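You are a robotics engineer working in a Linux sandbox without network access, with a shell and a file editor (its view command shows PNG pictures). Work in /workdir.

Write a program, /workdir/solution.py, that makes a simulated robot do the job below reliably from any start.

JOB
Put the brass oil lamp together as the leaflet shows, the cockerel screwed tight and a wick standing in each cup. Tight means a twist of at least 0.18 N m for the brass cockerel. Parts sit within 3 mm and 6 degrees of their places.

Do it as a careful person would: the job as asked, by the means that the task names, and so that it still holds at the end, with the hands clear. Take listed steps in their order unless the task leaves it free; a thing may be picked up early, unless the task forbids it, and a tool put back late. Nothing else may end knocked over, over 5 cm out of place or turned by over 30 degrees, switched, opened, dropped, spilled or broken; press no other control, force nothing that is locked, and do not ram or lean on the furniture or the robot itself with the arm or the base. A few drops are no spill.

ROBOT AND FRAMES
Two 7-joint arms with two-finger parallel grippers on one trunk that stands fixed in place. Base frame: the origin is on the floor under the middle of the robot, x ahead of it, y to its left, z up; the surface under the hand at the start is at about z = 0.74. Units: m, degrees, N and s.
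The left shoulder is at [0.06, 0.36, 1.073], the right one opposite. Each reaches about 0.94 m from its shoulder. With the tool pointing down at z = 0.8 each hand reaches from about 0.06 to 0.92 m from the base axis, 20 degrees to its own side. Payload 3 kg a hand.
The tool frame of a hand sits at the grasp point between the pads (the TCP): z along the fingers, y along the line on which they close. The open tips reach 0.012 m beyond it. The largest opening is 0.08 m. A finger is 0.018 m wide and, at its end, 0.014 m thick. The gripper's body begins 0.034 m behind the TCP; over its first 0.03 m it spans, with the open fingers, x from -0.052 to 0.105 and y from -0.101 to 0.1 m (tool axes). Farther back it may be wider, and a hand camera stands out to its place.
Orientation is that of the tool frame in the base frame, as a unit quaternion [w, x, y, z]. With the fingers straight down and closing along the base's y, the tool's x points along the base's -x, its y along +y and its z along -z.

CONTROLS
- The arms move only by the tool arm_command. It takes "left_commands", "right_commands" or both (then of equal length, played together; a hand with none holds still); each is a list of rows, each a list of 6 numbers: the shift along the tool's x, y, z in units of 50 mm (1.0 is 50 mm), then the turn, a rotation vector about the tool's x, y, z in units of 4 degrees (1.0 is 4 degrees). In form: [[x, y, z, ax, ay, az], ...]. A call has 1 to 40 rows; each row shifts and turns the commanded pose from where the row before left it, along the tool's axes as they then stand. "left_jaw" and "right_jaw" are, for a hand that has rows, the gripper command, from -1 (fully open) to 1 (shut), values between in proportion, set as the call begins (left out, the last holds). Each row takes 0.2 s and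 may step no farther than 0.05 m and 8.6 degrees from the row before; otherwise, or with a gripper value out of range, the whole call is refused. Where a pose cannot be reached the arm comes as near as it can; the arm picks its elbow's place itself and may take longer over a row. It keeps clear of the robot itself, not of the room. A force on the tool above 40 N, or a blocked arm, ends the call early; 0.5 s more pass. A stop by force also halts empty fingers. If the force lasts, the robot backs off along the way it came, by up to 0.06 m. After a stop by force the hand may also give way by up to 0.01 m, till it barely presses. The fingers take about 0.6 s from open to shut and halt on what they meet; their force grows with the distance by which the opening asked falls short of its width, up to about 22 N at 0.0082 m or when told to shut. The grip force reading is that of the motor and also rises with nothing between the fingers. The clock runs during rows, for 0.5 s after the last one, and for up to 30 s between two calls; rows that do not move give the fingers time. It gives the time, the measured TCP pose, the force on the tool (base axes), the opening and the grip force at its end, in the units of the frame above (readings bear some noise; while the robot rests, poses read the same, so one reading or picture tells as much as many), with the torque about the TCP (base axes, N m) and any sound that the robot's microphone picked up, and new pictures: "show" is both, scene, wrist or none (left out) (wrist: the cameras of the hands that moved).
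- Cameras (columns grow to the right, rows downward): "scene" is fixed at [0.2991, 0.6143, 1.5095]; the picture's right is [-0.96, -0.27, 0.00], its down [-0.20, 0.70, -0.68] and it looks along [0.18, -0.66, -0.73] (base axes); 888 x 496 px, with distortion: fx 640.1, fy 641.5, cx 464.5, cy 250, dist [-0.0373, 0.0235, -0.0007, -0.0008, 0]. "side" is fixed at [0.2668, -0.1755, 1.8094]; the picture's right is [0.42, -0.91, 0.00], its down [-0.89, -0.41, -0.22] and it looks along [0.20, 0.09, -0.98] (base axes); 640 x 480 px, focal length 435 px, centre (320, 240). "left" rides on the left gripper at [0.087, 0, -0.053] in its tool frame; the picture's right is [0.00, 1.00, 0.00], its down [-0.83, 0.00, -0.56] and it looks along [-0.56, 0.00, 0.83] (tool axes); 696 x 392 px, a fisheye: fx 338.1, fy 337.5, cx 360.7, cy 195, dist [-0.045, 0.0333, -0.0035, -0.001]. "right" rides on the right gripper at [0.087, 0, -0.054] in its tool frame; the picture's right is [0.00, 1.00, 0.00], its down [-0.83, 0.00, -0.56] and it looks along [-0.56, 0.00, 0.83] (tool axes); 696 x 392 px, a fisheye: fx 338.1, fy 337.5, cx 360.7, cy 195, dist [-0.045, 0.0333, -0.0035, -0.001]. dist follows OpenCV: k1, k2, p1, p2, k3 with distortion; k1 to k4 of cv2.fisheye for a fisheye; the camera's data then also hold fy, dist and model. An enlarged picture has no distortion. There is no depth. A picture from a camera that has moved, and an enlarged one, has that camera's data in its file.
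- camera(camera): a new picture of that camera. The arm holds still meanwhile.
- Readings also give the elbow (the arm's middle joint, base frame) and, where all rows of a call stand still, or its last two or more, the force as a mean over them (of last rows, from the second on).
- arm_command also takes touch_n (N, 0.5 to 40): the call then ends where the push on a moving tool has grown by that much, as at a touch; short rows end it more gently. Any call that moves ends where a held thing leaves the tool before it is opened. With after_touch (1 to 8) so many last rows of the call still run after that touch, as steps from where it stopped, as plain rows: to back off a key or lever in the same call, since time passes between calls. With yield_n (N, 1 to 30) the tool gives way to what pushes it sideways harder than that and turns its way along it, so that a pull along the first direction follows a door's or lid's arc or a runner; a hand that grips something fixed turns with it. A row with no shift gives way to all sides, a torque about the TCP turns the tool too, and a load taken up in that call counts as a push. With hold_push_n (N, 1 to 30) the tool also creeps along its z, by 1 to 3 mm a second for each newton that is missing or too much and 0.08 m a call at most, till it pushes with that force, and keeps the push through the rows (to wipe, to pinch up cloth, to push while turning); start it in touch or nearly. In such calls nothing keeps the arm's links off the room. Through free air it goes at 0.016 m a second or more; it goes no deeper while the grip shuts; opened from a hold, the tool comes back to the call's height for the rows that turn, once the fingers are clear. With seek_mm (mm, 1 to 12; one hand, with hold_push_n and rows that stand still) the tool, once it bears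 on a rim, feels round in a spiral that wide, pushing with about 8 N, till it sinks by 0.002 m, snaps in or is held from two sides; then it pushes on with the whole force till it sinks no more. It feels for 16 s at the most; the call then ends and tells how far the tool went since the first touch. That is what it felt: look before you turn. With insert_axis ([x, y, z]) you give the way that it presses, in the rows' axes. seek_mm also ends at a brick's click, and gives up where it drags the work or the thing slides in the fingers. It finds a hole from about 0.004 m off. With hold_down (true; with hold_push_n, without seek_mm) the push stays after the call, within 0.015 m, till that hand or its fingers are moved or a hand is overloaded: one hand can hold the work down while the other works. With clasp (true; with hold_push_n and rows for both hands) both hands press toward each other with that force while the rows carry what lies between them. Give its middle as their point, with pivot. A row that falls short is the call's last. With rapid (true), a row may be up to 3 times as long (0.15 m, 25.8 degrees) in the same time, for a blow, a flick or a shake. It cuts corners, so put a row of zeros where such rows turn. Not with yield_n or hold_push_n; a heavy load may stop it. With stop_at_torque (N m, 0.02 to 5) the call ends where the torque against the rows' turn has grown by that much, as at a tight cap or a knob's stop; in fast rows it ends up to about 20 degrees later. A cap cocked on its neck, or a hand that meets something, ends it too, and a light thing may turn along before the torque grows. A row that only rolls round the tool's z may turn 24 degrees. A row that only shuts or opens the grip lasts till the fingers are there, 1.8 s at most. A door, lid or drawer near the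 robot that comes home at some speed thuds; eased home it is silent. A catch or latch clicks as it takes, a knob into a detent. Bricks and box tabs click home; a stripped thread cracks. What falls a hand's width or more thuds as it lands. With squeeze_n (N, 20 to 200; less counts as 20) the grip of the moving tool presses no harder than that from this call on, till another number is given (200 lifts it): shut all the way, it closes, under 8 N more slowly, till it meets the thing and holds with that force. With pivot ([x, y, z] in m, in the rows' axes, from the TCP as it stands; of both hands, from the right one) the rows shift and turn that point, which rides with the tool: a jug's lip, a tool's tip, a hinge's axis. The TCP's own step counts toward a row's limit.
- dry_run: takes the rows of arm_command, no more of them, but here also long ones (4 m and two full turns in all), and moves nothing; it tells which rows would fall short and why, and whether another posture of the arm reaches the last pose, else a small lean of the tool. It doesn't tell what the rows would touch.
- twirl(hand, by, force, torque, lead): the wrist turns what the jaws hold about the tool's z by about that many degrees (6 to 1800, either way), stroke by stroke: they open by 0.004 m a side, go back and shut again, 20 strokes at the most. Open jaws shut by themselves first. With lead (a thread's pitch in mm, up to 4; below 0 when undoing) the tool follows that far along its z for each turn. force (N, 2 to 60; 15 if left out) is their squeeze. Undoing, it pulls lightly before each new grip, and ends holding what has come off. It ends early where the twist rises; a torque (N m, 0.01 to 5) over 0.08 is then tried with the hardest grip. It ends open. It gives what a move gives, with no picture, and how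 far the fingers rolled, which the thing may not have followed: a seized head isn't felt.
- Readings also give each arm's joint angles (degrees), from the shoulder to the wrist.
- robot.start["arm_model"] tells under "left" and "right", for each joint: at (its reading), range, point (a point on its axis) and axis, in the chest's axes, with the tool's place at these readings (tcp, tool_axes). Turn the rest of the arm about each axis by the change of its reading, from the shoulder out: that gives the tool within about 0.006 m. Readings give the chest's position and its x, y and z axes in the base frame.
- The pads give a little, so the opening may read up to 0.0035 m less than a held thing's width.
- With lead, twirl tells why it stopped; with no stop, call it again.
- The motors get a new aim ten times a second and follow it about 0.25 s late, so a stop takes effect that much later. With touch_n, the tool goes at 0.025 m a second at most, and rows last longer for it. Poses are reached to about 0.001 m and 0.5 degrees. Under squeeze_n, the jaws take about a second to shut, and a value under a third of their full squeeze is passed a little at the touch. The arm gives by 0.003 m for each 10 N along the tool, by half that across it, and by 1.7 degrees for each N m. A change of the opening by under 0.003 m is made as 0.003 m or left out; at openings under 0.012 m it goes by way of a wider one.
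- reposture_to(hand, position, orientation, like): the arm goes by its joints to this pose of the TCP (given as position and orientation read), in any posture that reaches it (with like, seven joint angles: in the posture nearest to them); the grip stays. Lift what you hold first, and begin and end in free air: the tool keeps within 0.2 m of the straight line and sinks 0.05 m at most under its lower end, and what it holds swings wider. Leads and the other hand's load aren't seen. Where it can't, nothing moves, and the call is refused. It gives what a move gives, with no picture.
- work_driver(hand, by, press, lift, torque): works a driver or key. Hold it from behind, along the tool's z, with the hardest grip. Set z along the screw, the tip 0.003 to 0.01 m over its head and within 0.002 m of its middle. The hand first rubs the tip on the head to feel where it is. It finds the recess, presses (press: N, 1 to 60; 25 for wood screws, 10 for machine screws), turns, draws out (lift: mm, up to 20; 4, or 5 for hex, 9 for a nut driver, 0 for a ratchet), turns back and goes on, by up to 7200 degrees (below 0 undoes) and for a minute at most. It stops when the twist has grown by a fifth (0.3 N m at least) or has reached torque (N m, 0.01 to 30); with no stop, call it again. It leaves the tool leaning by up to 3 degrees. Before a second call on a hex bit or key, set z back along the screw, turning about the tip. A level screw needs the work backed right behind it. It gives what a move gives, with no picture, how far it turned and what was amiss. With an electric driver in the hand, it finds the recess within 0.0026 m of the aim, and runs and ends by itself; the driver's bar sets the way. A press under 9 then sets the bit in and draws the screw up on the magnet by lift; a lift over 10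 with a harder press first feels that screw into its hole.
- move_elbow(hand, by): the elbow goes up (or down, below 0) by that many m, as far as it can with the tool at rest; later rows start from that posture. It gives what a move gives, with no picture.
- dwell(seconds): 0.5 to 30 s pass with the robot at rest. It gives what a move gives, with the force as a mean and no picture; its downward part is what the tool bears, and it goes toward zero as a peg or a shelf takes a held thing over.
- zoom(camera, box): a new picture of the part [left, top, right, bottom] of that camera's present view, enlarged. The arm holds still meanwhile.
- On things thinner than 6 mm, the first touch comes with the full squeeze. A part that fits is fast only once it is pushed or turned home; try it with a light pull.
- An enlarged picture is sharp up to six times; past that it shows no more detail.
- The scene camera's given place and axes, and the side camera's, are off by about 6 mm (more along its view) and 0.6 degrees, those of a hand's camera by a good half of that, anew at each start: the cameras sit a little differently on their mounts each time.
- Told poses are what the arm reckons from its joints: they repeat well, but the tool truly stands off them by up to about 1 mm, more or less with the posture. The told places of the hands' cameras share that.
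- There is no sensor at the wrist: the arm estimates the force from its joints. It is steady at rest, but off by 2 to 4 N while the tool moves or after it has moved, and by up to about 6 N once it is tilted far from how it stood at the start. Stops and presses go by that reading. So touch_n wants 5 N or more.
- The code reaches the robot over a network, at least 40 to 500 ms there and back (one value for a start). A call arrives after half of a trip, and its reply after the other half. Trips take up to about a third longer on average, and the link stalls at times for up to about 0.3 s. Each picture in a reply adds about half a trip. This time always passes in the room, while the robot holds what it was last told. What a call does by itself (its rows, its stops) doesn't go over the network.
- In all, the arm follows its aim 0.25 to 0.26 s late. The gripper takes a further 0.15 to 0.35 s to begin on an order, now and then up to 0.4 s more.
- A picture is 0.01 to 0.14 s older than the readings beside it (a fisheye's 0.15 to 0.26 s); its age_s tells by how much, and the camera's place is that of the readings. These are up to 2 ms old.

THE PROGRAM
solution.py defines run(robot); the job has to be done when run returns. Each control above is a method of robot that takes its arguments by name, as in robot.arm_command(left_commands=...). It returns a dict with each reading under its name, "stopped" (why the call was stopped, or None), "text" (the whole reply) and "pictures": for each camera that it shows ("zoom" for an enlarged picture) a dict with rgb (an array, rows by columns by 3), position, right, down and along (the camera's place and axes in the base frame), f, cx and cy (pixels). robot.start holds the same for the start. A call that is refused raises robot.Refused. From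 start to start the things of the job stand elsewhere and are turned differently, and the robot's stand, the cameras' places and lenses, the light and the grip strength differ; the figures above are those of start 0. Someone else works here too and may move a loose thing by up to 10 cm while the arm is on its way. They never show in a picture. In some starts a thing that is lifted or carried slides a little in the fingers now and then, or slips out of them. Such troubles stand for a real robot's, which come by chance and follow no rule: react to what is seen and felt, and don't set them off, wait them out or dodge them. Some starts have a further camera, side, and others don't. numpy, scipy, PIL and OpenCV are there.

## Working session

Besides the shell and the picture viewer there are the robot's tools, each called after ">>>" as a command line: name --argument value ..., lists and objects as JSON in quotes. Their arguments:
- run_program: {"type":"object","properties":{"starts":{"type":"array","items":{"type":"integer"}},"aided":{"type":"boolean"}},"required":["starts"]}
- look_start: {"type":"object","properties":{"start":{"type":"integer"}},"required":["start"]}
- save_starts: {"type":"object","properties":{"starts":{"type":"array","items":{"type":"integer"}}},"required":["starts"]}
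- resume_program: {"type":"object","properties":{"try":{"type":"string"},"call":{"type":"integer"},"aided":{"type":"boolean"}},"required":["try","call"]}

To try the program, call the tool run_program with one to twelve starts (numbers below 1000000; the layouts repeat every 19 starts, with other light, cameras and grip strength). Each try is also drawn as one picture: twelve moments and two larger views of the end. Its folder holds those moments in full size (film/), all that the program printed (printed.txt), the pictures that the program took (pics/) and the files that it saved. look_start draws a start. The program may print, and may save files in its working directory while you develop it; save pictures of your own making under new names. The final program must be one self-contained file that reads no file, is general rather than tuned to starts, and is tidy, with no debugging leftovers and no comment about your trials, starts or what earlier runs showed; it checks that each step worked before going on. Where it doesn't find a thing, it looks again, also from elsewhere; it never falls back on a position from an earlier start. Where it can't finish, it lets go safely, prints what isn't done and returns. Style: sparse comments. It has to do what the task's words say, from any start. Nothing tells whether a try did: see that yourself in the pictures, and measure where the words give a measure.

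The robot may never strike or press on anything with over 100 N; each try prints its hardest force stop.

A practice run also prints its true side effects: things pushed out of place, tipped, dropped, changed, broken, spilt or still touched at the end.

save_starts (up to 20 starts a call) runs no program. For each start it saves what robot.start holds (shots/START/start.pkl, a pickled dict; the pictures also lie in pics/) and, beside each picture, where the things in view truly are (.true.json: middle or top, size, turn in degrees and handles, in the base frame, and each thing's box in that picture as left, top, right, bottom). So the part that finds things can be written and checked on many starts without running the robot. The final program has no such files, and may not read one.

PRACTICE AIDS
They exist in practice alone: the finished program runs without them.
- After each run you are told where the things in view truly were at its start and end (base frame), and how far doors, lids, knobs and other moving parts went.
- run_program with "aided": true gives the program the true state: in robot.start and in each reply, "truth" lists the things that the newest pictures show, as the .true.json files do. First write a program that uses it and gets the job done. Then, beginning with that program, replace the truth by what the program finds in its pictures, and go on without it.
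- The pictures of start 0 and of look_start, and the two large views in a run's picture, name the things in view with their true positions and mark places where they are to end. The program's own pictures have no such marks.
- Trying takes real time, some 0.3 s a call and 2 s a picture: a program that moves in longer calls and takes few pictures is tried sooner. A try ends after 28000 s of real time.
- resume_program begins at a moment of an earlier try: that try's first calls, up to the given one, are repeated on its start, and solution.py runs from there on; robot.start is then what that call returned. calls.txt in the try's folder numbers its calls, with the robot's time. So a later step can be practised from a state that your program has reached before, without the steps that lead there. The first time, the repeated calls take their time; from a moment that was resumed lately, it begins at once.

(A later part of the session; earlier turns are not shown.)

>>> run_program --starts '[108,115,114,112,119,139,135,109]' --aided true

```text
start 108: the program ran to its end; ended at 879 s after 509 calls; force stops 0; side effects: none; picture: runs/030_start108/film.png
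truly, at the start (base frame, m): lamp foot middle [0.628, -0.046, 0.831], turned 100.0 degrees; bulbous stem middle [0.5, 0.113, 0.768], turned -1.0 degrees; five-armed crown middle [0.674, 0.19, 0.751], turned 85.0 degrees; ribbed stem middle [0.495, 0.223, 0.761], turned 117.0 degrees; oil cup middle [0.476, -0.186, 0.751], turned 99.0 degrees; cotton wick middle [0.763, -0.156, 0.757], turned 70.0 degrees; oil cup middle [0.406, -0.253, 0.751], turned -15.0 degrees; cotton wick middle [0.563, -0.362, 0.757], turned -23.0 degrees; oil cup middle [0.484, -0.004, 0.751], turned 147.0 degrees; cotton wick middle [0.468, -0.278, 0.757], turned 135.0 degrees; oil cup middle [0.767, -0.099, 0.751], turned -84.0 degrees; cotton wick middle [0.636, -0.312, 0.757], turned -39.0 degrees; oil cup middle [0.624, -0.186, 0.751], turned -30.0 degrees; cotton wick middle [0.438, -0.372, 0.757], turned 99.0 degrees; brass cockerel middle [0.396, 0.072, 0.774], turned -119.0 degrees; pittu tube middle [0.685, 0.33, 0.802], turned 90.0 degrees
truly, at the end (base frame, m): lamp foot middle [0.658, -0.002, 0.831], turned 99.0 degrees; bulbous stem middle [0.658, -0.002, 0.818], turned 3.0 degrees; five-armed crown middle [0.657, 0.004, 0.857], turned 17.0 degrees; ribbed stem middle [0.658, -0.002, 0.889], turned 108.0 degrees; oil cup middle [0.713, 0.036, 0.856], turned 59.0 degrees; cotton wick middle [0.637, -0.064, 0.873], turned 81.0 degrees; oil cup middle [0.637, -0.064, 0.856], turned -64.0 degrees; cotton wick middle [0.709, -0.042, 0.873], turned 133.0 degrees; oil cup middle [0.592, 0.0, 0.856], turned -154.0 degrees; cotton wick middle [0.713, 0.036, 0.873], turned 126.0 degrees; oil cup middle [0.711, -0.041, 0.856], turned 29.0 degrees; cotton wick middle [0.593,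 0.0, 0.873], turned -14.0 degrees; oil cup middle [0.639, 0.062, 0.856], turned -118.0 degrees; cotton wick middle [0.639, 0.064, 0.873], turned 132.0 degrees; brass cockerel middle [0.658, -0.002, 0.944], turned -46.0 degrees; oil cake middle [0.518, -0.561, 0.762], turned -90.0 degrees
Setback: the foot has moved.
('wick', 1, 99)
DONE 509 calls 878.5 s

start 115: the program ran to its end; ended at 1200 s after 614 calls; force stops 0; side effects: none; picture: runs/030_start115/film.png
truly, at the start (base frame, m): lamp foot middle [0.568, 0.043, 0.831], turned 91.0 degrees; bulbous stem middle [0.445, 0.176, 0.768], turned 83.0 degrees; five-armed crown middle [0.615, 0.241, 0.751], turned -103.0 degrees; ribbed stem middle [0.431, 0.113, 0.761], turned -114.0 degrees; oil cup middle [0.407, -0.239, 0.751], turned -71.0 degrees; cotton wick middle [0.407, -0.119, 0.757], turned 57.0 degrees; oil cup middle [0.411, -0.048, 0.751], turned -82.0 degrees; cotton wick middle [0.386, 0.006, 0.757], turned -5.0 degrees; oil cup middle [0.694, -0.263, 0.751], turned 13.0 degrees; cotton wick middle [0.677, -0.079, 0.757], turned 78.0 degrees; oil cup middle [0.541, -0.176, 0.751], turned -23.0 degrees; cotton wick middle [0.664, 0.002, 0.757], turned 11.0 degrees; oil cup middle [0.641, -0.182, 0.751], turned 149.0 degrees; cotton wick middle [0.61, -0.25, 0.757], turned 101.0 degrees; brass cockerel middle [0.343, 0.233, 0.774], turned -19.0 degrees; biscuit middle [0.509, -0.389, 0.756], turned -90.0 degrees
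truly, at the end (base frame, m): lamp foot middle [0.42, 0.03, 0.831], turned 86.0 degrees; bulbous stem middle [0.42, 0.03, 0.818], turned 73.0 degrees; five-armed crown middle [0.427, 0.031, 0.857], turned -84.0 degrees; ribbed stem middle [0.42, 0.03, 0.889], turned -138.0 degrees; oil cup middle [0.486, 0.036, 0.856], turned -155.0 degrees; cotton wick middle [0.435, 0.094, 0.873], turned 76.0 degrees; oil cup middle [0.434, 0.094, 0.856], turned -139.0 degrees; cotton wick middle [0.365, 0.062, 0.873], turned -80.0 degrees; oil cup middle [0.447, -0.031, 0.856], turned -173.0 degrees; cotton wick middle [0.372, -0.014, 0.873], turned 120.0 degrees; oil cup middle [0.364, 0.063, 0.856], turned 22.0 degrees; cotton wick middle [0.447, -0.032, 0.873], turned 137.0 degrees; oil cup middle [0.372, -0.014, 0.856], turned 149.0 degrees; cotton wick middle [0.487, 0.038, 0.873], turned 47.0 degrees; brass cockerel middle [0.42, 0.031, 0.944], turned -66.0 degrees; red box left front ear middle [0.407, -0.563, 0.741], turned to -0.0 degrees (shut 90.0, open 0.0)
truly, parts that move: red box left front ear turns from 90 (shut) to 0 (open) degrees: -0 at the start, -0 to -0 on the way, -0 at the end
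('wick', 1, 4)
DONE 614 calls 1199.5 s

start 114: the program ran to its end; ended at 2180 s after 944 calls; force stops 0; side effects: none; picture: runs/030_start114/film.png
truly, at the start (base frame, m): lamp foot middle [0.524, -0.005, 0.831], turned 175.0 degrees; bulbous stem middle [0.392, 0.044, 0.768], turned 140.0 degrees; five-armed crown middle [0.599, 0.192, 0.751], turned 74.0 degrees; ribbed stem middle [0.366, -0.02, 0.761], turned 21.0 degrees; oil cup middle [0.659, -0.188, 0.751], turned 59.0 degrees; cotton wick middle [0.626, -0.089, 0.757], turned -165.0 degrees; oil cup middle [0.349, -0.237, 0.751], turned 101.0 degrees; cotton wick middle [0.427, -0.231, 0.757], turned 33.0 degrees; oil cup middle [0.358, -0.107, 0.751], turned 69.0 degrees; cotton wick middle [0.544, -0.3, 0.757], turned 96.0 degrees; oil cup middle [0.574, -0.167, 0.751], turned 7.0 degrees; cotton wick middle [0.463, -0.113, 0.757], turned -157.0 degrees; oil cup middle [0.53, -0.242, 0.751], turned 3.0 degrees; cotton wick middle [0.588, -0.243, 0.757], turned 151.0 degrees; brass cockerel middle [0.305, 0.11, 0.774], turned -74.0 degrees; biscuit middle [0.459, -0.439, 0.756], turned -90.0 degrees
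truly, at the end (base frame, m): lamp foot middle [0.522, -0.003, 0.831], turned 173.0 degrees; bulbous stem middle [0.522, -0.002, 0.818], turned 139.0 degrees; five-armed crown middle [0.517, 0.002, 0.857], turned 53.0 degrees; ribbed stem middle [0.522, -0.002, 0.889], turned -56.0 degrees; oil cup middle [0.588, -0.003, 0.856], turned 144.0 degrees; cotton wick middle [0.468, -0.04, 0.873], turned 98.0 degrees; oil cup middle [0.541, -0.065, 0.856], turned 43.0 degrees; cotton wick middle [0.588, -0.003, 0.873], turned -79.0 degrees; oil cup middle [0.47, 0.038, 0.856], turned 70.0 degrees; cotton wick middle [0.746, 0.049, 0.754], turned -164.0 degrees; oil cup middle [0.468, -0.04, 0.856], turned -6.0 degrees; cotton wick middle [0.541, -0.064, 0.873], turned -170.0 degrees; oil cup middle [0.544, 0.06, 0.856], turned -91.0 degrees; cotton wick middle [0.544, 0.062, 0.873], turned 59.0 degrees; brass cockerel middle [0.522, -0.002, 0.944], turned -50.0 degrees; leaflet middle [0.852, 0.053, 0.873], turned -97.0 degrees
('wick', 1, 99)
Setback: the wick has moved.
Setback: stopped in row 4 (left hand): the held thing left the tool; the commanded pose is now the measured one.
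Setback: no hand can bring the wick to its place.
Setback: no hand can bring the wick to its place.
Setback: no hand can bring the wick to its place.
Setback: no hand can bring the wick to its place.
Setback: no hand can bring the wick to its place.
Setback: no hand can bring the wick to its place.
Setback: no hand can bring the wick to its place.
Setback: no hand can bring the wick to its place.
^^^^^^^^^^^^^^^^^^^^^^^^^^^^^
SystemExit: too many setbacks

FAILED 944 calls 2179.4 s

start 112: the program ran to its end; ended at 946 s after 558 calls; force stops 0; side effects: none; picture: runs/030_start112/film.png
truly, at the start (base frame, m): lamp foot middle [0.58, -0.07, 0.831], turned 176.0 degrees; bulbous stem middle [0.481, 0.054, 0.768], turned 142.0 degrees; five-armed crown middle [0.66, 0.131, 0.751], turned -10.0 degrees; ribbed stem middle [0.52, 0.246, 0.761], turned 20.0 degrees; oil cup middle [0.762, -0.155, 0.751], turned -90.0 degrees; cotton wick middle [0.462, -0.161, 0.757], turned -42.0 degrees; oil cup middle [0.426, -0.326, 0.751], turned 5.0 degrees; cotton wick middle [0.711, -0.073, 0.757], turned -23.0 degrees; oil cup middle [0.45, -0.048, 0.751], turned 34.0 degrees; cotton wick middle [0.397, -0.228, 0.757], turned -64.0 degrees; oil cup middle [0.54, -0.366, 0.751], turned -53.0 degrees; cotton wick middle [0.546, -0.178, 0.757], turned -152.0 degrees; oil cup middle [0.623, -0.329, 0.751], turned -144.0 degrees; cotton wick middle [0.69, -0.146, 0.757], turned 52.0 degrees; brass cockerel middle [0.496, 0.19, 0.774], turned -150.0 degrees; biscuit middle [0.559, -0.489, 0.756], turned -90.0 degrees
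truly, at the end (base frame, m): lamp foot middle [0.572, -0.15, 0.831], turned 174.0 degrees; bulbous stem middle [0.572, -0.15, 0.818], turned 126.0 degrees; five-armed crown middle [0.574, -0.143, 0.857], turned -19.0 degrees; ribbed stem middle [0.572, -0.149, 0.889], turned 2.0 degrees; oil cup middle [0.591, -0.212, 0.856], turned 61.0 degrees; cotton wick middle [0.52, -0.109, 0.873], turned -79.0 degrees; oil cup middle [0.519, -0.108, 0.856], turned 71.0 degrees; cotton wick middle [0.638, -0.152, 0.873], turned 169.0 degrees; oil cup middle [0.593, -0.087, 0.856], turned 45.0 degrees; cotton wick middle [0.594, -0.087, 0.873], turned -82.0 degrees; oil cup middle [0.517, -0.187, 0.856], turned 56.0 degrees; cotton wick middle [0.517, -0.188, 0.873], turned -162.0 degrees; oil cup middle [0.637, -0.151, 0.856], turned 78.0 degrees; cotton wick middle [0.59, -0.211, 0.873], turned 38.0 degrees; brass cockerel middle [0.572, -0.149, 0.944], turned -62.0 degrees; oil cake middle [0.518, -0.561, 0.762], turned -90.0 degrees
('cup', 0, 14)
DONE 558 calls 945.6 s

start 119: the program ran to its end; ended at 1099 s after 533 calls; force stops 0; side effects: none; picture: runs/030_start119/film.png
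truly, at the start (base frame, m): lamp foot middle [0.569, 0.098, 0.831], turned 88.0 degrees; bulbous stem middle [0.363, 0.355, 0.768], turned 88.0 degrees; five-armed crown middle [0.516, 0.307, 0.751], turned -170.0 degrees; ribbed stem middle [0.392, 0.114, 0.761], turned 136.0 degrees; oil cup middle [0.394, -0.22, 0.751], turned -114.0 degrees; cotton wick middle [0.449, 0.041, 0.757], turned -101.0 degrees; oil cup middle [0.76, -0.149, 0.751], turned -103.0 degrees; cotton wick middle [0.687, -0.087, 0.757], turned -18.0 degrees; oil cup middle [0.648, -0.235, 0.751], turned 137.0 degrees; cotton wick middle [0.343, -0.034, 0.757], turned 143.0 degrees; oil cup middle [0.516, -0.166, 0.751], turned -174.0 degrees; cotton wick middle [0.699, -0.17, 0.757], turned -116.0 degrees; oil cup middle [0.414, -0.079, 0.751], turned 81.0 degrees; cotton wick middle [0.577, -0.137, 0.757], turned -86.0 degrees; brass cockerel middle [0.439, 0.177, 0.774], turned -77.0 degrees; biscuit middle [0.509, -0.339, 0.756], turned -90.0 degrees
truly, at the end (base frame, m): lamp foot middle [0.558, 0.111, 0.831], turned 90.0 degrees; bulbous stem middle [0.558, 0.11, 0.818], turned 71.0 degrees; five-armed crown middle [0.555, 0.105, 0.857], turned 158.0 degrees; ribbed stem middle [0.558, 0.11, 0.889], turned 141.0 degrees; oil cup middle [0.394, -0.22, 0.751], turned -114.0 degrees; cotton wick middle [0.449, 0.041, 0.757], turned -101.0 degrees; oil cup middle [0.76, -0.149, 0.751], turned -103.0 degrees; cotton wick middle [0.687, -0.087, 0.757], turned -18.0 degrees; oil cup middle [0.648, -0.235, 0.751], turned 137.0 degrees; cotton wick middle [0.343, -0.034, 0.757], turned 143.0 degrees; oil cup middle [0.516, -0.166, 0.751], turned -174.0 degrees; cotton wick middle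 [0.699, -0.17, 0.757], turned -116.0 degrees; oil cup middle [0.414, -0.079, 0.751], turned 81.0 degrees; cotton wick middle [0.577, -0.137, 0.757], turned -86.0 degrees; brass cockerel middle [0.747, 0.093, 0.75], turned 132.0 degrees; red box inner wall middle [0.351, -0.62, 0.741], turned to 0.0 degrees (shut 90.0, open 0.0)
truly, parts that move: red box inner wall turns from 90 (shut) to 0 (open) degrees: 0 at the start, 0 to 0 on the way, 0 at the end
('cockerel', 1, 4)
Setback: stopped in row 4 (left hand): the held thing left the tool; the commanded pose is now the measured one.
Setback: the lamp did not get to its place.
Setback: the lamp did not get to its place.
Setback: the lamp did not get to its place.
Setback: the lamp did not get to its place.
Setback: the lamp did not get to its place.
Setback: the lamp did not get to its place.
Setback: the lamp did not get to its place.
Setback: the lamp did not get to its place.
Setback: the lamp did not get to its place.
^^^^^^^^^^^^^^^^^^^^^^^^^^^^^
SystemExit: too many setbacks

FAILED 533 calls 1099.0 s

start 139: the program ran to its end; ended at 819 s after 512 calls; force stops 0; side effects: none; picture: runs/030_start139/film.png
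truly, at the start (base frame, m): lamp foot middle [0.556, 0.042, 0.831], turned 92.0 degrees; bulbous stem middle [0.416, 0.198, 0.768], turned -128.0 degrees; five-armed crown middle [0.642, 0.279, 0.751], turned -4.0 degrees; ribbed stem middle [0.402, -0.101, 0.761], turned 62.0 degrees; oil cup middle [0.594, -0.083, 0.751], turned 58.0 degrees; cotton wick middle [0.71, -0.083, 0.757], turned -72.0 degrees; oil cup middle [0.632, 0.154, 0.751], turned 89.0 degrees; cotton wick middle [0.347, -0.276, 0.757], turned -101.0 degrees; oil cup middle [0.419, -0.253, 0.751], turned -116.0 degrees; cotton wick middle [0.704, -0.252, 0.757], turned 70.0 degrees; oil cup middle [0.507, -0.157, 0.751], turned 156.0 degrees; cotton wick middle [0.653, -0.119, 0.757], turned -20.0 degrees; oil cup middle [0.631, -0.213, 0.751], turned 63.0 degrees; cotton wick middle [0.719, 0.11, 0.757], turned 135.0 degrees; brass cockerel middle [0.359, 0.32, 0.774], turned 69.0 degrees; fudge middle [0.591, -0.389, 0.758], turned -6.0 degrees
truly, at the end (base frame, m): lamp foot middle [0.514, 0.088, 0.831], turned 91.0 degrees; bulbous stem middle [0.513, 0.089, 0.818], turned -133.0 degrees; five-armed crown middle [0.515, 0.095, 0.857], turned -9.0 degrees; ribbed stem middle [0.514, 0.088, 0.889], turned 87.0 degrees; oil cup middle [0.544, 0.03, 0.856], turned 71.0 degrees; cotton wick middle [0.456, 0.117, 0.873], turned -20.0 degrees; oil cup middle [0.524, 0.153, 0.856], turned 95.0 degrees; cotton wick middle [0.524, 0.153, 0.873], turned -97.0 degrees; oil cup middle [0.456, 0.118, 0.856], turned -53.0 degrees; cotton wick middle [0.468, 0.041, 0.873], turned 160.0 degrees; oil cup middle [0.467, 0.042, 0.856], turned 125.0 degrees; cotton wick middle [0.544, 0.03, 0.873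], turned 37.0 degrees; oil cup middle [0.579, 0.099, 0.856], turned -64.0 degrees; cotton wick middle [0.58, 0.1, 0.873], turned 115.0 degrees; brass cockerel middle [0.514, 0.088, 0.944], turned 121.0 degrees; red box left front ear middle [0.407, -0.563, 0.741], turned to -0.0 degrees (shut 90.0, open 0.0)
truly, parts that move: red box left front ear turns from 90 (shut) to 0 (open) degrees: -0 at the start, -0 to -0 on the way, -0 at the end
('ribbed stem', 1, 3)
Setback: the wick has moved.
DONE 512 calls 818.9 s

start 135: the program ran to its end; ended at 932 s after 521 calls; force stops 0; side effects: none; picture: runs/030_start135/film.png
truly, at the start (base frame, m): lamp foot middle [0.678, 0.056, 0.831], turned -35.0 degrees; bulbous stem middle [0.493, 0.037, 0.768], turned 99.0 degrees; five-armed crown middle [0.716, 0.294, 0.751], turned -89.0 degrees; ribbed stem middle [0.396, 0.022, 0.761], turned 63.0 degrees; oil cup middle [0.411, 0.195, 0.751], turned -113.0 degrees; cotton wick middle [0.734, -0.204, 0.757], turned -163.0 degrees; oil cup middle [0.62, -0.261, 0.751], turned -56.0 degrees; cotton wick middle [0.772, -0.203, 0.757], turned -85.0 degrees; oil cup middle [0.391, -0.143, 0.751], turned 143.0 degrees; cotton wick middle [0.455, -0.215, 0.757], turned -146.0 degrees; oil cup middle [0.415, -0.066, 0.751], turned -135.0 degrees; cotton wick middle [0.639, -0.187, 0.757], turned 87.0 degrees; oil cup middle [0.592, -0.129, 0.751], turned -80.0 degrees; cotton wick middle [0.782, -0.279, 0.757], turned -103.0 degrees; brass cockerel middle [0.476, 0.115, 0.774], turned -145.0 degrees; biscuit middle [0.559, -0.389, 0.756], turned -90.0 degrees
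truly, at the end (base frame, m): lamp foot middle [0.6, 0.089, 0.831], turned -24.0 degrees; bulbous stem middle [0.6, 0.089, 0.818], turned 116.0 degrees; five-armed crown middle [0.606, 0.086, 0.857], turned -116.0 degrees; ribbed stem middle [0.6, 0.089, 0.889], turned 95.0 degrees; oil cup middle [0.646, 0.136, 0.856], turned -156.0 degrees; cotton wick middle [0.592, 0.023, 0.873], turned -111.0 degrees; oil cup middle [0.569, 0.146, 0.856], turned -58.0 degrees; cotton wick middle [0.533, 0.077, 0.873], turned -78.0 degrees; oil cup middle [0.535, 0.077, 0.856], turned -132.0 degrees; cotton wick middle [0.647, 0.137, 0.873], turned 171.0 degrees; oil cup middle [0.591, 0.023, 0.856], turned -127.0 degrees; cotton wick middle [0.569, 0.146, 0.873], turned 57.0 degrees; oil cup middle [0.659, 0.059, 0.856], turned -106.0 degrees; cotton wick middle [0.66, 0.058, 0.873], turned 108.0 degrees; brass cockerel middle [0.599, 0.089, 0.944], turned -39.0 degrees; red box left front ear middle [0.457, -0.563, 0.741], turned to -0.0 degrees (shut 90.0, open 0.0)
truly, parts that move: red box left front ear turns from 90 (shut) to 0 (open) degrees: -0 at the start, -0 to -0 on the way, -0 at the end
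('cup', 0, 4)
DONE 521 calls 932.1 s

start 109: the program ran to its end; ended at 1651 s after 718 calls; force stops 0; side effects: none; picture: runs/030_start109/film.png
truly, at the start (base frame, m): lamp foot middle [0.561, 0.174, 0.831], turned -20.0 degrees; bulbous stem middle [0.351, 0.186, 0.768], turned 46.0 degrees; five-armed crown middle [0.577, 0.376, 0.751], turned -5.0 degrees; ribbed stem middle [0.425, 0.391, 0.761], turned -59.0 degrees; oil cup middle [0.395, 0.013, 0.751], turned 175.0 degrees; cotton wick middle [0.638, 0.018, 0.757], turned 66.0 degrees; oil cup middle [0.536, -0.13, 0.751], turned -2.0 degrees; cotton wick middle [0.697, -0.083, 0.757], turned 175.0 degrees; oil cup middle [0.459, -0.072, 0.751], turned -71.0 degrees; cotton wick middle [0.531, 0.022, 0.757], turned 92.0 degrees; oil cup middle [0.603, -0.053, 0.751], turned -170.0 degrees; cotton wick middle [0.457, -0.133, 0.757], turned -36.0 degrees; oil cup middle [0.348, -0.064, 0.751], turned 174.0 degrees; cotton wick middle [0.442, 0.109, 0.757], turned -99.0 degrees; brass cockerel middle [0.423, 0.291, 0.774], turned 39.0 degrees; biscuit middle [0.509, -0.289, 0.756], turned -90.0 degrees
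truly, at the end (base frame, m): lamp foot middle [0.48, 0.209, 0.831], turned -21.0 degrees; bulbous stem middle [0.481, 0.209, 0.818], turned 49.0 degrees; five-armed crown middle [0.479, 0.215, 0.857], turned 18.0 degrees; ribbed stem middle [0.481, 0.209, 0.889], turned -54.0 degrees; oil cup middle [0.46, 0.271, 0.856], turned 178.0 degrees; cotton wick middle [0.46, 0.147, 0.873], turned 79.0 degrees; oil cup middle [0.414, 0.21, 0.856], turned 87.0 degrees; cotton wick middle [0.535, 0.248, 0.873], turned 45.0 degrees; oil cup middle [0.534, 0.248, 0.856], turned -126.0 degrees; cotton wick middle [0.413, 0.21, 0.873], turned 32.0 degrees; oil cup middle [0.534, 0.17, 0.856], turned -86.0 degrees; cotton wick middle [0.461, 0.271, 0.873], turned -20.0 degrees; oil cup middle [0.46, 0.147, 0.856], turned 155.0 degrees; cotton wick middle [0.534, 0.17, 0.873], turned -89.0 degrees; brass cockerel middle [0.481, 0.209, 0.944], turned 144.0 degrees; red box inner wall middle [0.351, -0.57, 0.741], turned to 0.0 degrees (shut 90.0, open 0.0)
truly, parts that move: red box inner wall turns from 90 (shut) to 0 (open) degrees: 0 at the start, 0 to 0 on the way, 0 at the end; red box left front ear turns from 90 (shut) to 0 (open) degrees: -0 at the start, -0 to -0 on the way, -0 at the end
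('wick', 0, 4)
Setback: the lamp did not get to its place.
Setback: something is in the way of the wick.
DONE 718 calls 1650.4 s
```

```bash
cd /workdir; grep -h -c LEANT runs/030_*/log.txt | tr '\n' ' '; grep -h "passed its limit" runs/030_*/log.txt | wc -l; for r in 108 115 112 139 135 109; do echo == $r; grep -E "LAB|draw_out|move_lamp|reach |SETBACK|shift_lamp|TRUTH new cotton" runs/030_start$r/log.txt | grep -v "tilt 0 \[0.74" | cut -c1-150 | head -16; done; grep "==" /tmp/edge4.txt
```

```text
0 0 0 0 0 0 0 0 0
== 108
[40 66s] move_lamp left (0.628 -0.046 0.897 y-75 t-0) -> [ 6.30000000e-01 -3.88578059e-16  7.40000000e-01]
[46 110s] SETBACK the foot has moved
[66 135s] LAB mode ('wick', 1, 99)
[86 174s] LAB edge none wick
== 115
[41 74s] LAB mode ('wick', 1, 4)
[61 122s] LAB edge wick 0 [0.79 0.11]
[74 152s]    TRUTH new cotton wick [0.722, 0.128, 0.813] tilt 84 [0.8, 0.826]
[80 165s]    TRUTH new cotton wick [0.779, 0.115, 0.746] tilt 108 [0.731, 0.762]
[159 340s] move_lamp left (0.568 0.043 0.923 y-80 t-0) -> [0.54 0.12 0.74]
[168 358s]    reach False F [1.3, 0.8, -22.3] -> [0.1, 0.8, -21.2] M [-0.25, 0.06, 0.15] off(0.7 -0.1 7.5) gap 0.0073
[169 359s]    reach True F [0.1, 0.8, -21.2] -> [0.2, 0.6, -19.3] M [-0.12, -0.03, 0.19] off(-0.2 0.3 0.4) gap 0.0073
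[172 362s] LAB move 4 True
[457 912s]    draw_out -> wick False 0.7s
[457 912s] move_lamp left (0.541 0.120 0.960 y-61 t-0) -> [0.48 0.06 0.74]
[467 941s]    reach False F [0.8, 1.9, -24.6] -> [-0.1, 1.0, -24.7] M [-0.08, -0.08, 0.29] off(0.4 -1.4 7.4) gap 0.0077
[468 942s]    reach True F [-0.1, 1.0, -24.7] -> [1.9, 0.5, -25.9] M [-0.09, 0.12, 0.35] off(1.0 0.4 0.6) gap 0.0077
[471 946s]    shift_lamp -> wick True 3.7s
[491 976s]    draw_out -> wick False 0.8s
[491 976s] move_lamp left (0.479 0.058 0.960 y-66 t-0) -> [0.42 0.03 0.74]
[500 998s]    reach False F [-0.6, 0.1, -24.7] -> [0.9, 2.6, -24.5] M [-0.12, 0.07, 0.08] off(1.1 -0.9 8.0) gap 0.0077
== 112
[39 61s] LAB mode ('cup', 0, 14)
[59 103s] LAB edge cup 0 [0.832 0.03 ]
[352 653s] draw_out left (0.827 0.031 0.759 y-20 t-20) (-49.8 59.1 0.0)
[356 664s]    reach True F [-0.5, 0.8, 0.9] -> [0.4, 0.1, 1.2] M [-0.05, 0.16, 0.11] off(-0.9 -0.2 0.0) gap 0.0605
[358 670s]    reach True F [0.5, 0.1, 1.3] -> [0.7, 0.7, 0.9] M [-0.08, 0.13, 0.06] off(0.3 -0.6 0.5) gap 0.0428
[360 672s]    draw_out -> cup True 1.0s
[474 815s] move_lamp left (0.580 -0.068 0.960 y-62 t-0) -> [ 0.57 -0.15  0.74]
[484 838s]    reach False F [1.0, 0.2, -24.7] -> [-0.6, 1.9, -25.5] M [-0.3, 0.15, -0.06] off(0.5 -0.3 9.3) gap 0.0077
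[485 839s]    reach True F [-0.6, 1.9, -25.5] -> [-0.7, 1.1, -24.0] M [-0.18, 0.12, 0.15] off(0.0 0.2 0.1) gap 0.0077
[488 842s] LAB move 14 True
== 139
[41 62s] move_lamp left (0.556 0.041 0.897 y-75 t-0) -> [0.57 0.03 0.74]
[51 101s]    reach True F [1.4, 0.4, -14.3] -> [2.5, 1.1, -13.5] M [-0.19, 0.2, 0.09] off(0.4 0.1 5.5) gap 0.0079
[52 102s]    reach True F [2.5, 1.1, -13.5] -> [2.9, 0.5, -11.3] M [-0.05, 0.24, 0.0] off(0.6 0.7 1.1) gap 0.0079
[55 105s] LAB mode ('ribbed stem', 1, 3)
[74 127s] LAB edge none ribbed stem
[131 221s] move_lamp left (0.572 0.031 0.897 y-78 t-0) -> [0.51 0.09 0.74]
[140 238s]    reach True F [-0.1, 2.2, -17.5] -> [1.1, 0.3, -17.3] M [0.02, 0.09, 0.06] off(0.7 -0.5 2.7) gap 0.0079
[141 240s]    reach True F [1.1, 0.3, -17.3] -> [2.9, -1.2, -10.6] M [0.15, 0.29, -0.01] off(0.2 -0.3 1.8) gap 0.0079
[144 242s] LAB move 3 True
[423 709s]    TRUTH new cotton wick [0.394, 0.104, 0.757] tilt 1 [0.74, 0.775]
[423 709s] SETBACK the wick has moved
== 135
[40 69s] LAB mode ('cup', 0, 4)
[60 111s] LAB edge cup 0 [ 0.847 -0.05 ]
[133 236s] move_lamp left (0.679 0.055 0.923 y-69 t-0) -> [0.6  0.09 0.74]
[142 253s]    reach False F [-0.2, 0.1, -18.9] -> [0.1, 0.4, -20.3] M [-0.06, 0.04, -0.12] off(0.3 -1.1 7.4) gap 0.0071
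[143 254s]    reach True F [0.1, 0.4, -20.3] -> [-1.1, 0.1, -17.8] M [-0.06, -0.1, 0.0] off(0.1 0.2 1.4) gap 0.0071
[146 257s] LAB move 4 True
[346 649s] draw_out right (0.843 -0.050 0.759 y-170 t46) (-66.0 -9.5 0.0)
[350 663s]    reach True F [1.7, -1.1, -0.7] -> [2.5, 0.5, -1.4] M [0.24, -0.08, 0.0] off(-0.2 0.3 0.2) gap 0.0612
[352 669s]    reach True F [2.6, 0.7, -1.5] -> [1.2, -0.3, -1.6] M [0.31, -0.26, 0.06] off(0.1 0.1 -0.7) gap 0.042
[354 672s]    draw_out -> cup True 1.0s
== 109
[39 76s] LAB mode ('wick', 0, 4)
[58 117s] LAB edge wick 0.005 [0.76 0.07]
[77 164s]    TRUTH new cotton wick [0.756, 0.071, 0.758] tilt 15 [0.739, 0.777]
[253 725s] move_lamp left (0.561 0.174 0.923 y-66 t-0) -> [0.48 0.18 0.74]
[262 744s]    reach False F [-1.1, 0.7, -14.2] -> [4.7, 0.2, 11.5] M [0.13, -0.12, -0.12] off(6.4 -1.2 13.6) gap 0.0076
[263 745s]    reach False F [4.7, 0.2, 11.5] -> [-0.1, 1.7, 0.3] M [-0.15, 0.01, 0.02] off(1.4 -1.1 21.4) gap 0.0
[266 748s] SETBACK the lamp did not get to its place
[588 1380s]    draw_out -> wick False 0.7s
[588 1380s] move_lamp left (0.560 0.173 0.960 y-35 t-0) -> [0.48 0.21 0.74]
[598 1408s]    reach False F [-0.4, 1.5, -23.0] -> [0.3, 1.8, -23.7] M [-0.24, -0.01, 0.08] off(0.2 -0.5 8.7) gap 0.0078
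[599 1409s]    reach True F [0.3, 1.8, -23.7] -> [0.4, 2.1, -21.4] M [-0.42, -0.25, -0.11] off(-0.1 0.1 0.1) gap 0.0078
[602 1412s]    shift_lamp -> wick True 3.9s
[623 1449s] draw_out right (0.750 0.071 0.756 y-4 t-31) (-69.4 -9.9 0.0)
[628 1467s]    reach False F [1.1, -2.5, 1.8] -> [1.9, -0.2, 3.1] M [-0.05, -0.06, 0.09] off(0.4 0.2 4.9) gap 0.0497
[628 1467s] SETBACK something is in the way of the wick
[659 1532s] draw_out right (0.751 0.071 0.756 y-179 t46) (-70.3 -40.2 0.0)
== 3 18 of 24
== 0 23 of 24
```

```bash
cd /workdir; for r in 114 119; do echo == $r; grep -E "LAB|draw_out|move_lamp|reach |SETBACK|shift_lamp|TRUTH new (cotton|brass)|take (wick|cock).*None|close_look -> (wick|cock).* 0\.[0-9]+/[0-9]+ err" runs/030_start$r/log.txt | grep -v "tilt 0 \[0.74" | grep -v "tilt0 0.1s" | cut -c1-170 | head -42; done
```

```text
== 114
[39 67s] LAB mode ('wick', 1, 99)
[59 112s] LAB edge wick 0 [0.75 0.05]
[61 112s] take wick left ease 0.39 (0.425 -0.232 0.773 y-90 t-28) -> place None (0.734 0.054 0.752 y-195 t56)
[66 135s] SETBACK the wick has moved
[87 164s] LAB edge wick 0 [0.75 0.05]
[90 199s] take wick left ease 0.39 (0.543 -0.301 0.773 y-75 t-28) -> place None (0.734 0.054 0.752 y-195 t56)
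[101 221s]    TRUTH new cotton wick [0.682, 0.067, 0.812] tilt 84 [0.8, 0.824]
[107 234s]    TRUTH new cotton wick [0.746, 0.049, 0.754] tilt 139 [0.733, 0.775]
[274 809s]    close_look -> wick r0.02 from 0.96/108 (0.735,0.030) 0.78/108 err(4.3 0.4 7.0) tilt139 6.2s
[303 863s] SETBACK stopped in row 4 (left hand): the held thing left the tool; the commanded pose is now the measured one
[329 904s]    close_look -> wick r0.02 from 0.56/108 (0.750,0.049) 0.78/108 err(4.6 -0.4 7.0) tilt139 6.3s
[354 943s]    close_look -> cockerel r0.012 from 0.99/0 (0.303,0.111) 0.76/0 err(0.5 0.2 0.0) tilt0 2.0s
[637 1462s]    draw_out -> wick False 0.8s
[637 1462s]    shift_lamp -> wick False 0.7s
[637 1462s] SETBACK no hand can bring the wick to its place
[663 1504s]    close_look -> wick r0.02 from 0.57/108 (0.751,0.049) 0.78/108 err(3.8 0.4 7.0) tilt139 6.1s
[663 1504s]    draw_out -> wick False 0.7s
[663 1504s]    shift_lamp -> wick False 0.7s
[663 1504s] SETBACK no hand can bring the wick to its place
[688 1552s]    close_look -> wick r0.02 from 0.57/108 (0.750,0.049) 0.80/108 err(3.9 0.9 7.0) tilt139 6.3s
[688 1552s]    draw_out -> wick False 0.7s
[688 1552s]    shift_lamp -> wick False 0.7s
[688 1552s] SETBACK no hand can bring the wick to its place
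[713 1602s]    close_look -> wick r0.02 from 0.58/108 (0.750,0.050) 0.75/108 err(4.5 1.4 7.0) tilt139 6.1s
[713 1602s]    draw_out -> wick False 0.7s
[713 1602s]    shift_lamp -> wick False 0.7s
[713 1602s] SETBACK no hand can bring the wick to its place
[738 1651s]    close_look -> wick r0.02 from 0.53/108 (0.750,0.050) 0.82/135 err(13.1 -2.4 7.0) tilt139 4.5s
[738 1651s]    draw_out -> wick False 0.8s
[738 1651s]    shift_lamp -> wick False 0.7s
[738 1651s] SETBACK no hand can bring the wick to its place
[876 2058s]    close_look -> wick r0.02 from 0.96/108 (0.735,0.030) 0.93/139 err(-0.4 0.2 7.0) tilt139 6.4s
[876 2058s]    draw_out -> wick False 0.8s
[876 2058s]    shift_lamp -> wick False 0.7s
[876 2058s] SETBACK no hand can bring the wick to its place
[898 2101s]    close_look -> wick r0.02 from 0.90/139 (0.746,0.049) 0.80/139 err(0.6 -0.1 7.0) tilt139 1.6s
[898 2101s]    draw_out -> wick False 0.8s
[898 2101s]    shift_lamp -> wick False 0.7s
[898 2101s] SETBACK no hand can bring the wick to its place
[920 2139s]    close_look -> wick r0.02 from 0.77/139 (0.747,0.049) 0.83/139 err(0.0 -0.1 7.0) tilt139 1.5s
[920 2139s]    draw_out -> wick False 0.8s
[920 2139s]    shift_lamp -> wick False 0.7s
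== 119
[44 77s] LAB mode ('cockerel', 1, 4)
[65 116s] LAB edge cockerel 0 [0.775 0.07 ]
[67 116s] take cockerel right ease 0.61 (0.435 0.175 0.790 y-260 t-28) -> place None (0.761 0.062 0.760 y-150 t56)
[70 122s]    close_look -> cockerel r0.012 from 0.78/0 (0.435,0.175) 0.80/0 err(-0.7 -1.6 -0.0) tilt0 2.7s
[78 138s]    TRUTH new brass cockerel [0.714, 0.035, 0.82] tilt 84 [0.793, 0.847]
[84 150s]    TRUTH new brass cockerel [0.747, 0.093, 0.75] tilt 102 [0.728, 0.773]
[110 274s]    close_look -> cockerel r0.02 from 0.76/102 (0.745,0.095) 0.64/102 err(-1.3 -0.1 12.0) tilt102 24.6s
[120 317s] SETBACK stopped in row 4 (left hand): the held thing left the tool; the commanded pose is now the measured one
[149 356s]    close_look -> cockerel r0.02 from 0.54/102 (0.746,0.093) 0.59/102 err(-0.5 -0.2 12.0) tilt102 24.7s
[189 441s] move_lamp left (0.569 0.099 0.923 y-78 t-0) -> [0.54 0.18 0.74]
[198 455s]    reach False F [-1.3, 0.6, -18.4] -> [2.8, -7.0, 2.1] M [0.32, 0.04, -0.06] off(3.4 -2.7 12.1) gap 0.0072
[199 456s]    reach False F [2.8, -7.0, 2.1] -> [1.8, -4.9, -5.2] M [0.2, -0.07, -0.1] off(2.8 -1.5 17.7) gap 0.0072
[202 459s] SETBACK the lamp did not get to its place
[226 489s]    close_look -> cockerel r0.02 from 0.49/102 (0.747,0.093) 0.56/102 err(-1.2 0.3 12.0) tilt102 26.1s
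[226 489s]    draw_out -> cockerel False 0.7s
[226 489s] move_lamp left (0.565 0.104 0.923 y-61 t-0) -> [0.45 0.15 0.74]
[235 534s]    reach False F [-0.2, 1.6, -17.4] -> [1.4, -0.6, -1.0] M [0.21, 0.06, 0.08] off(4.6 -3.2 13.0) gap 0.0
[236 535s]    reach True F [1.4, -0.6, -1.0] -> [3.3, -1.1, 3.4] M [0.12, 0.24, 0.09] off(-0.2 0.8 -0.7) gap 0.0
[239 538s] SETBACK the lamp did not get to its place
[263 568s]    close_look -> cockerel r0.02 from 0.46/102 (0.746,0.093) 0.58/102 err(-0.3 -0.6 12.0) tilt102 26.2s
[263 568s]    draw_out -> cockerel False 0.9s
[263 568s] move_lamp left (0.562 0.099 0.923 y-73 t-0) -> [0.45 0.15 0.74]
[272 610s]    reach False F [1.3, 0.9, -16.8] -> [6.5, -1.9, -4.6] M [0.15, 0.04, -0.03] off(55.1 -23.7 13.2) gap 0.0076
[273 611s]    reach False F [6.5, -1.9, -4.6] -> [6.4, -2.7, -4.4] M [0.26, 0.11, 0.02] off(4.2 -0.8 19.4) gap 0.0076
[276 614s] SETBACK the lamp did not get to its place
[299 643s]    close_look -> cockerel r0.02 from 0.48/102 (0.747,0.092) 0.56/102 err(-0.7 -0.3 12.0) tilt102 18.5s
[299 643s]    draw_out -> cockerel False 0.6s
[299 643s] move_lamp left (0.562 0.100 0.923 y-93 t-0) -> [0.45 0.15 0.74]
[308 674s]    reach False F [1.3, -0.8, 0.0] -> [0.6, -0.8, 0.0] M [0.04, -0.13, -0.02] off(111.1 -49.3 -0.9) gap 0.0
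[309 676s]    reach False F [0.6, -0.8, 0.0] -> [-0.2, -1.0, 0.0] M [-0.01, 0.07, -0.16] off(0.2 0.0 11.2) gap 0.0
[312 678s] SETBACK the lamp did not get to its place
[336 708s]    close_look -> cockerel r0.02 from 0.46/102 (0.746,0.093) 0.57/102 err(-0.2 0.0 12.0) tilt102 19.4s
[336 708s]    draw_out -> cockerel False 0.6s
[336 708s] move_lamp left (0.562 0.101 0.923 y-50 t-0) -> [0.45 0.15 0.74]
[345 746s]    reach False F [1.5, -2.3, -18.0] -> [8.7, -0.6, -4.5] M [0.05, 0.14, -0.05] off(3.7 -1.3 7.0) gap 0.008
[346 748s]    reach False F [8.7, -0.6, -4.5] -> [4.9, -1.7, 7.3] M [0.24, 0.2, -0.18] off(1.2 -0.9 18.5) gap 0.0
[349 751s] SETBACK the lamp did not get to its place
[373 780s]    close_look -> cockerel r0.02 from 0.47/102 (0.747,0.093) 0.57/102 err(-0.6 -0.1 12.0) tilt102 20.1s
[373 780s]    draw_out -> cockerel False 0.7s
[373 780s] move_lamp left (0.564 0.109 0.923 y-87 t-0) -> [0.45 0.15 0.74]
[382 818s]    reach False F [-1.4, -1.2, -17.3] -> [0.4, -0.5, 2.8] M [-0.04, -0.05, -0.09] off(34.5 -12.6 13.2) gap 0.0
[383 819s]    reach True F [0.4, -0.5, 2.8] -> [0.6, 0.6, 0.8] M [0.07, -0.05, 0.07] off(-1.8 0.5 -0.6) gap 0.0
```

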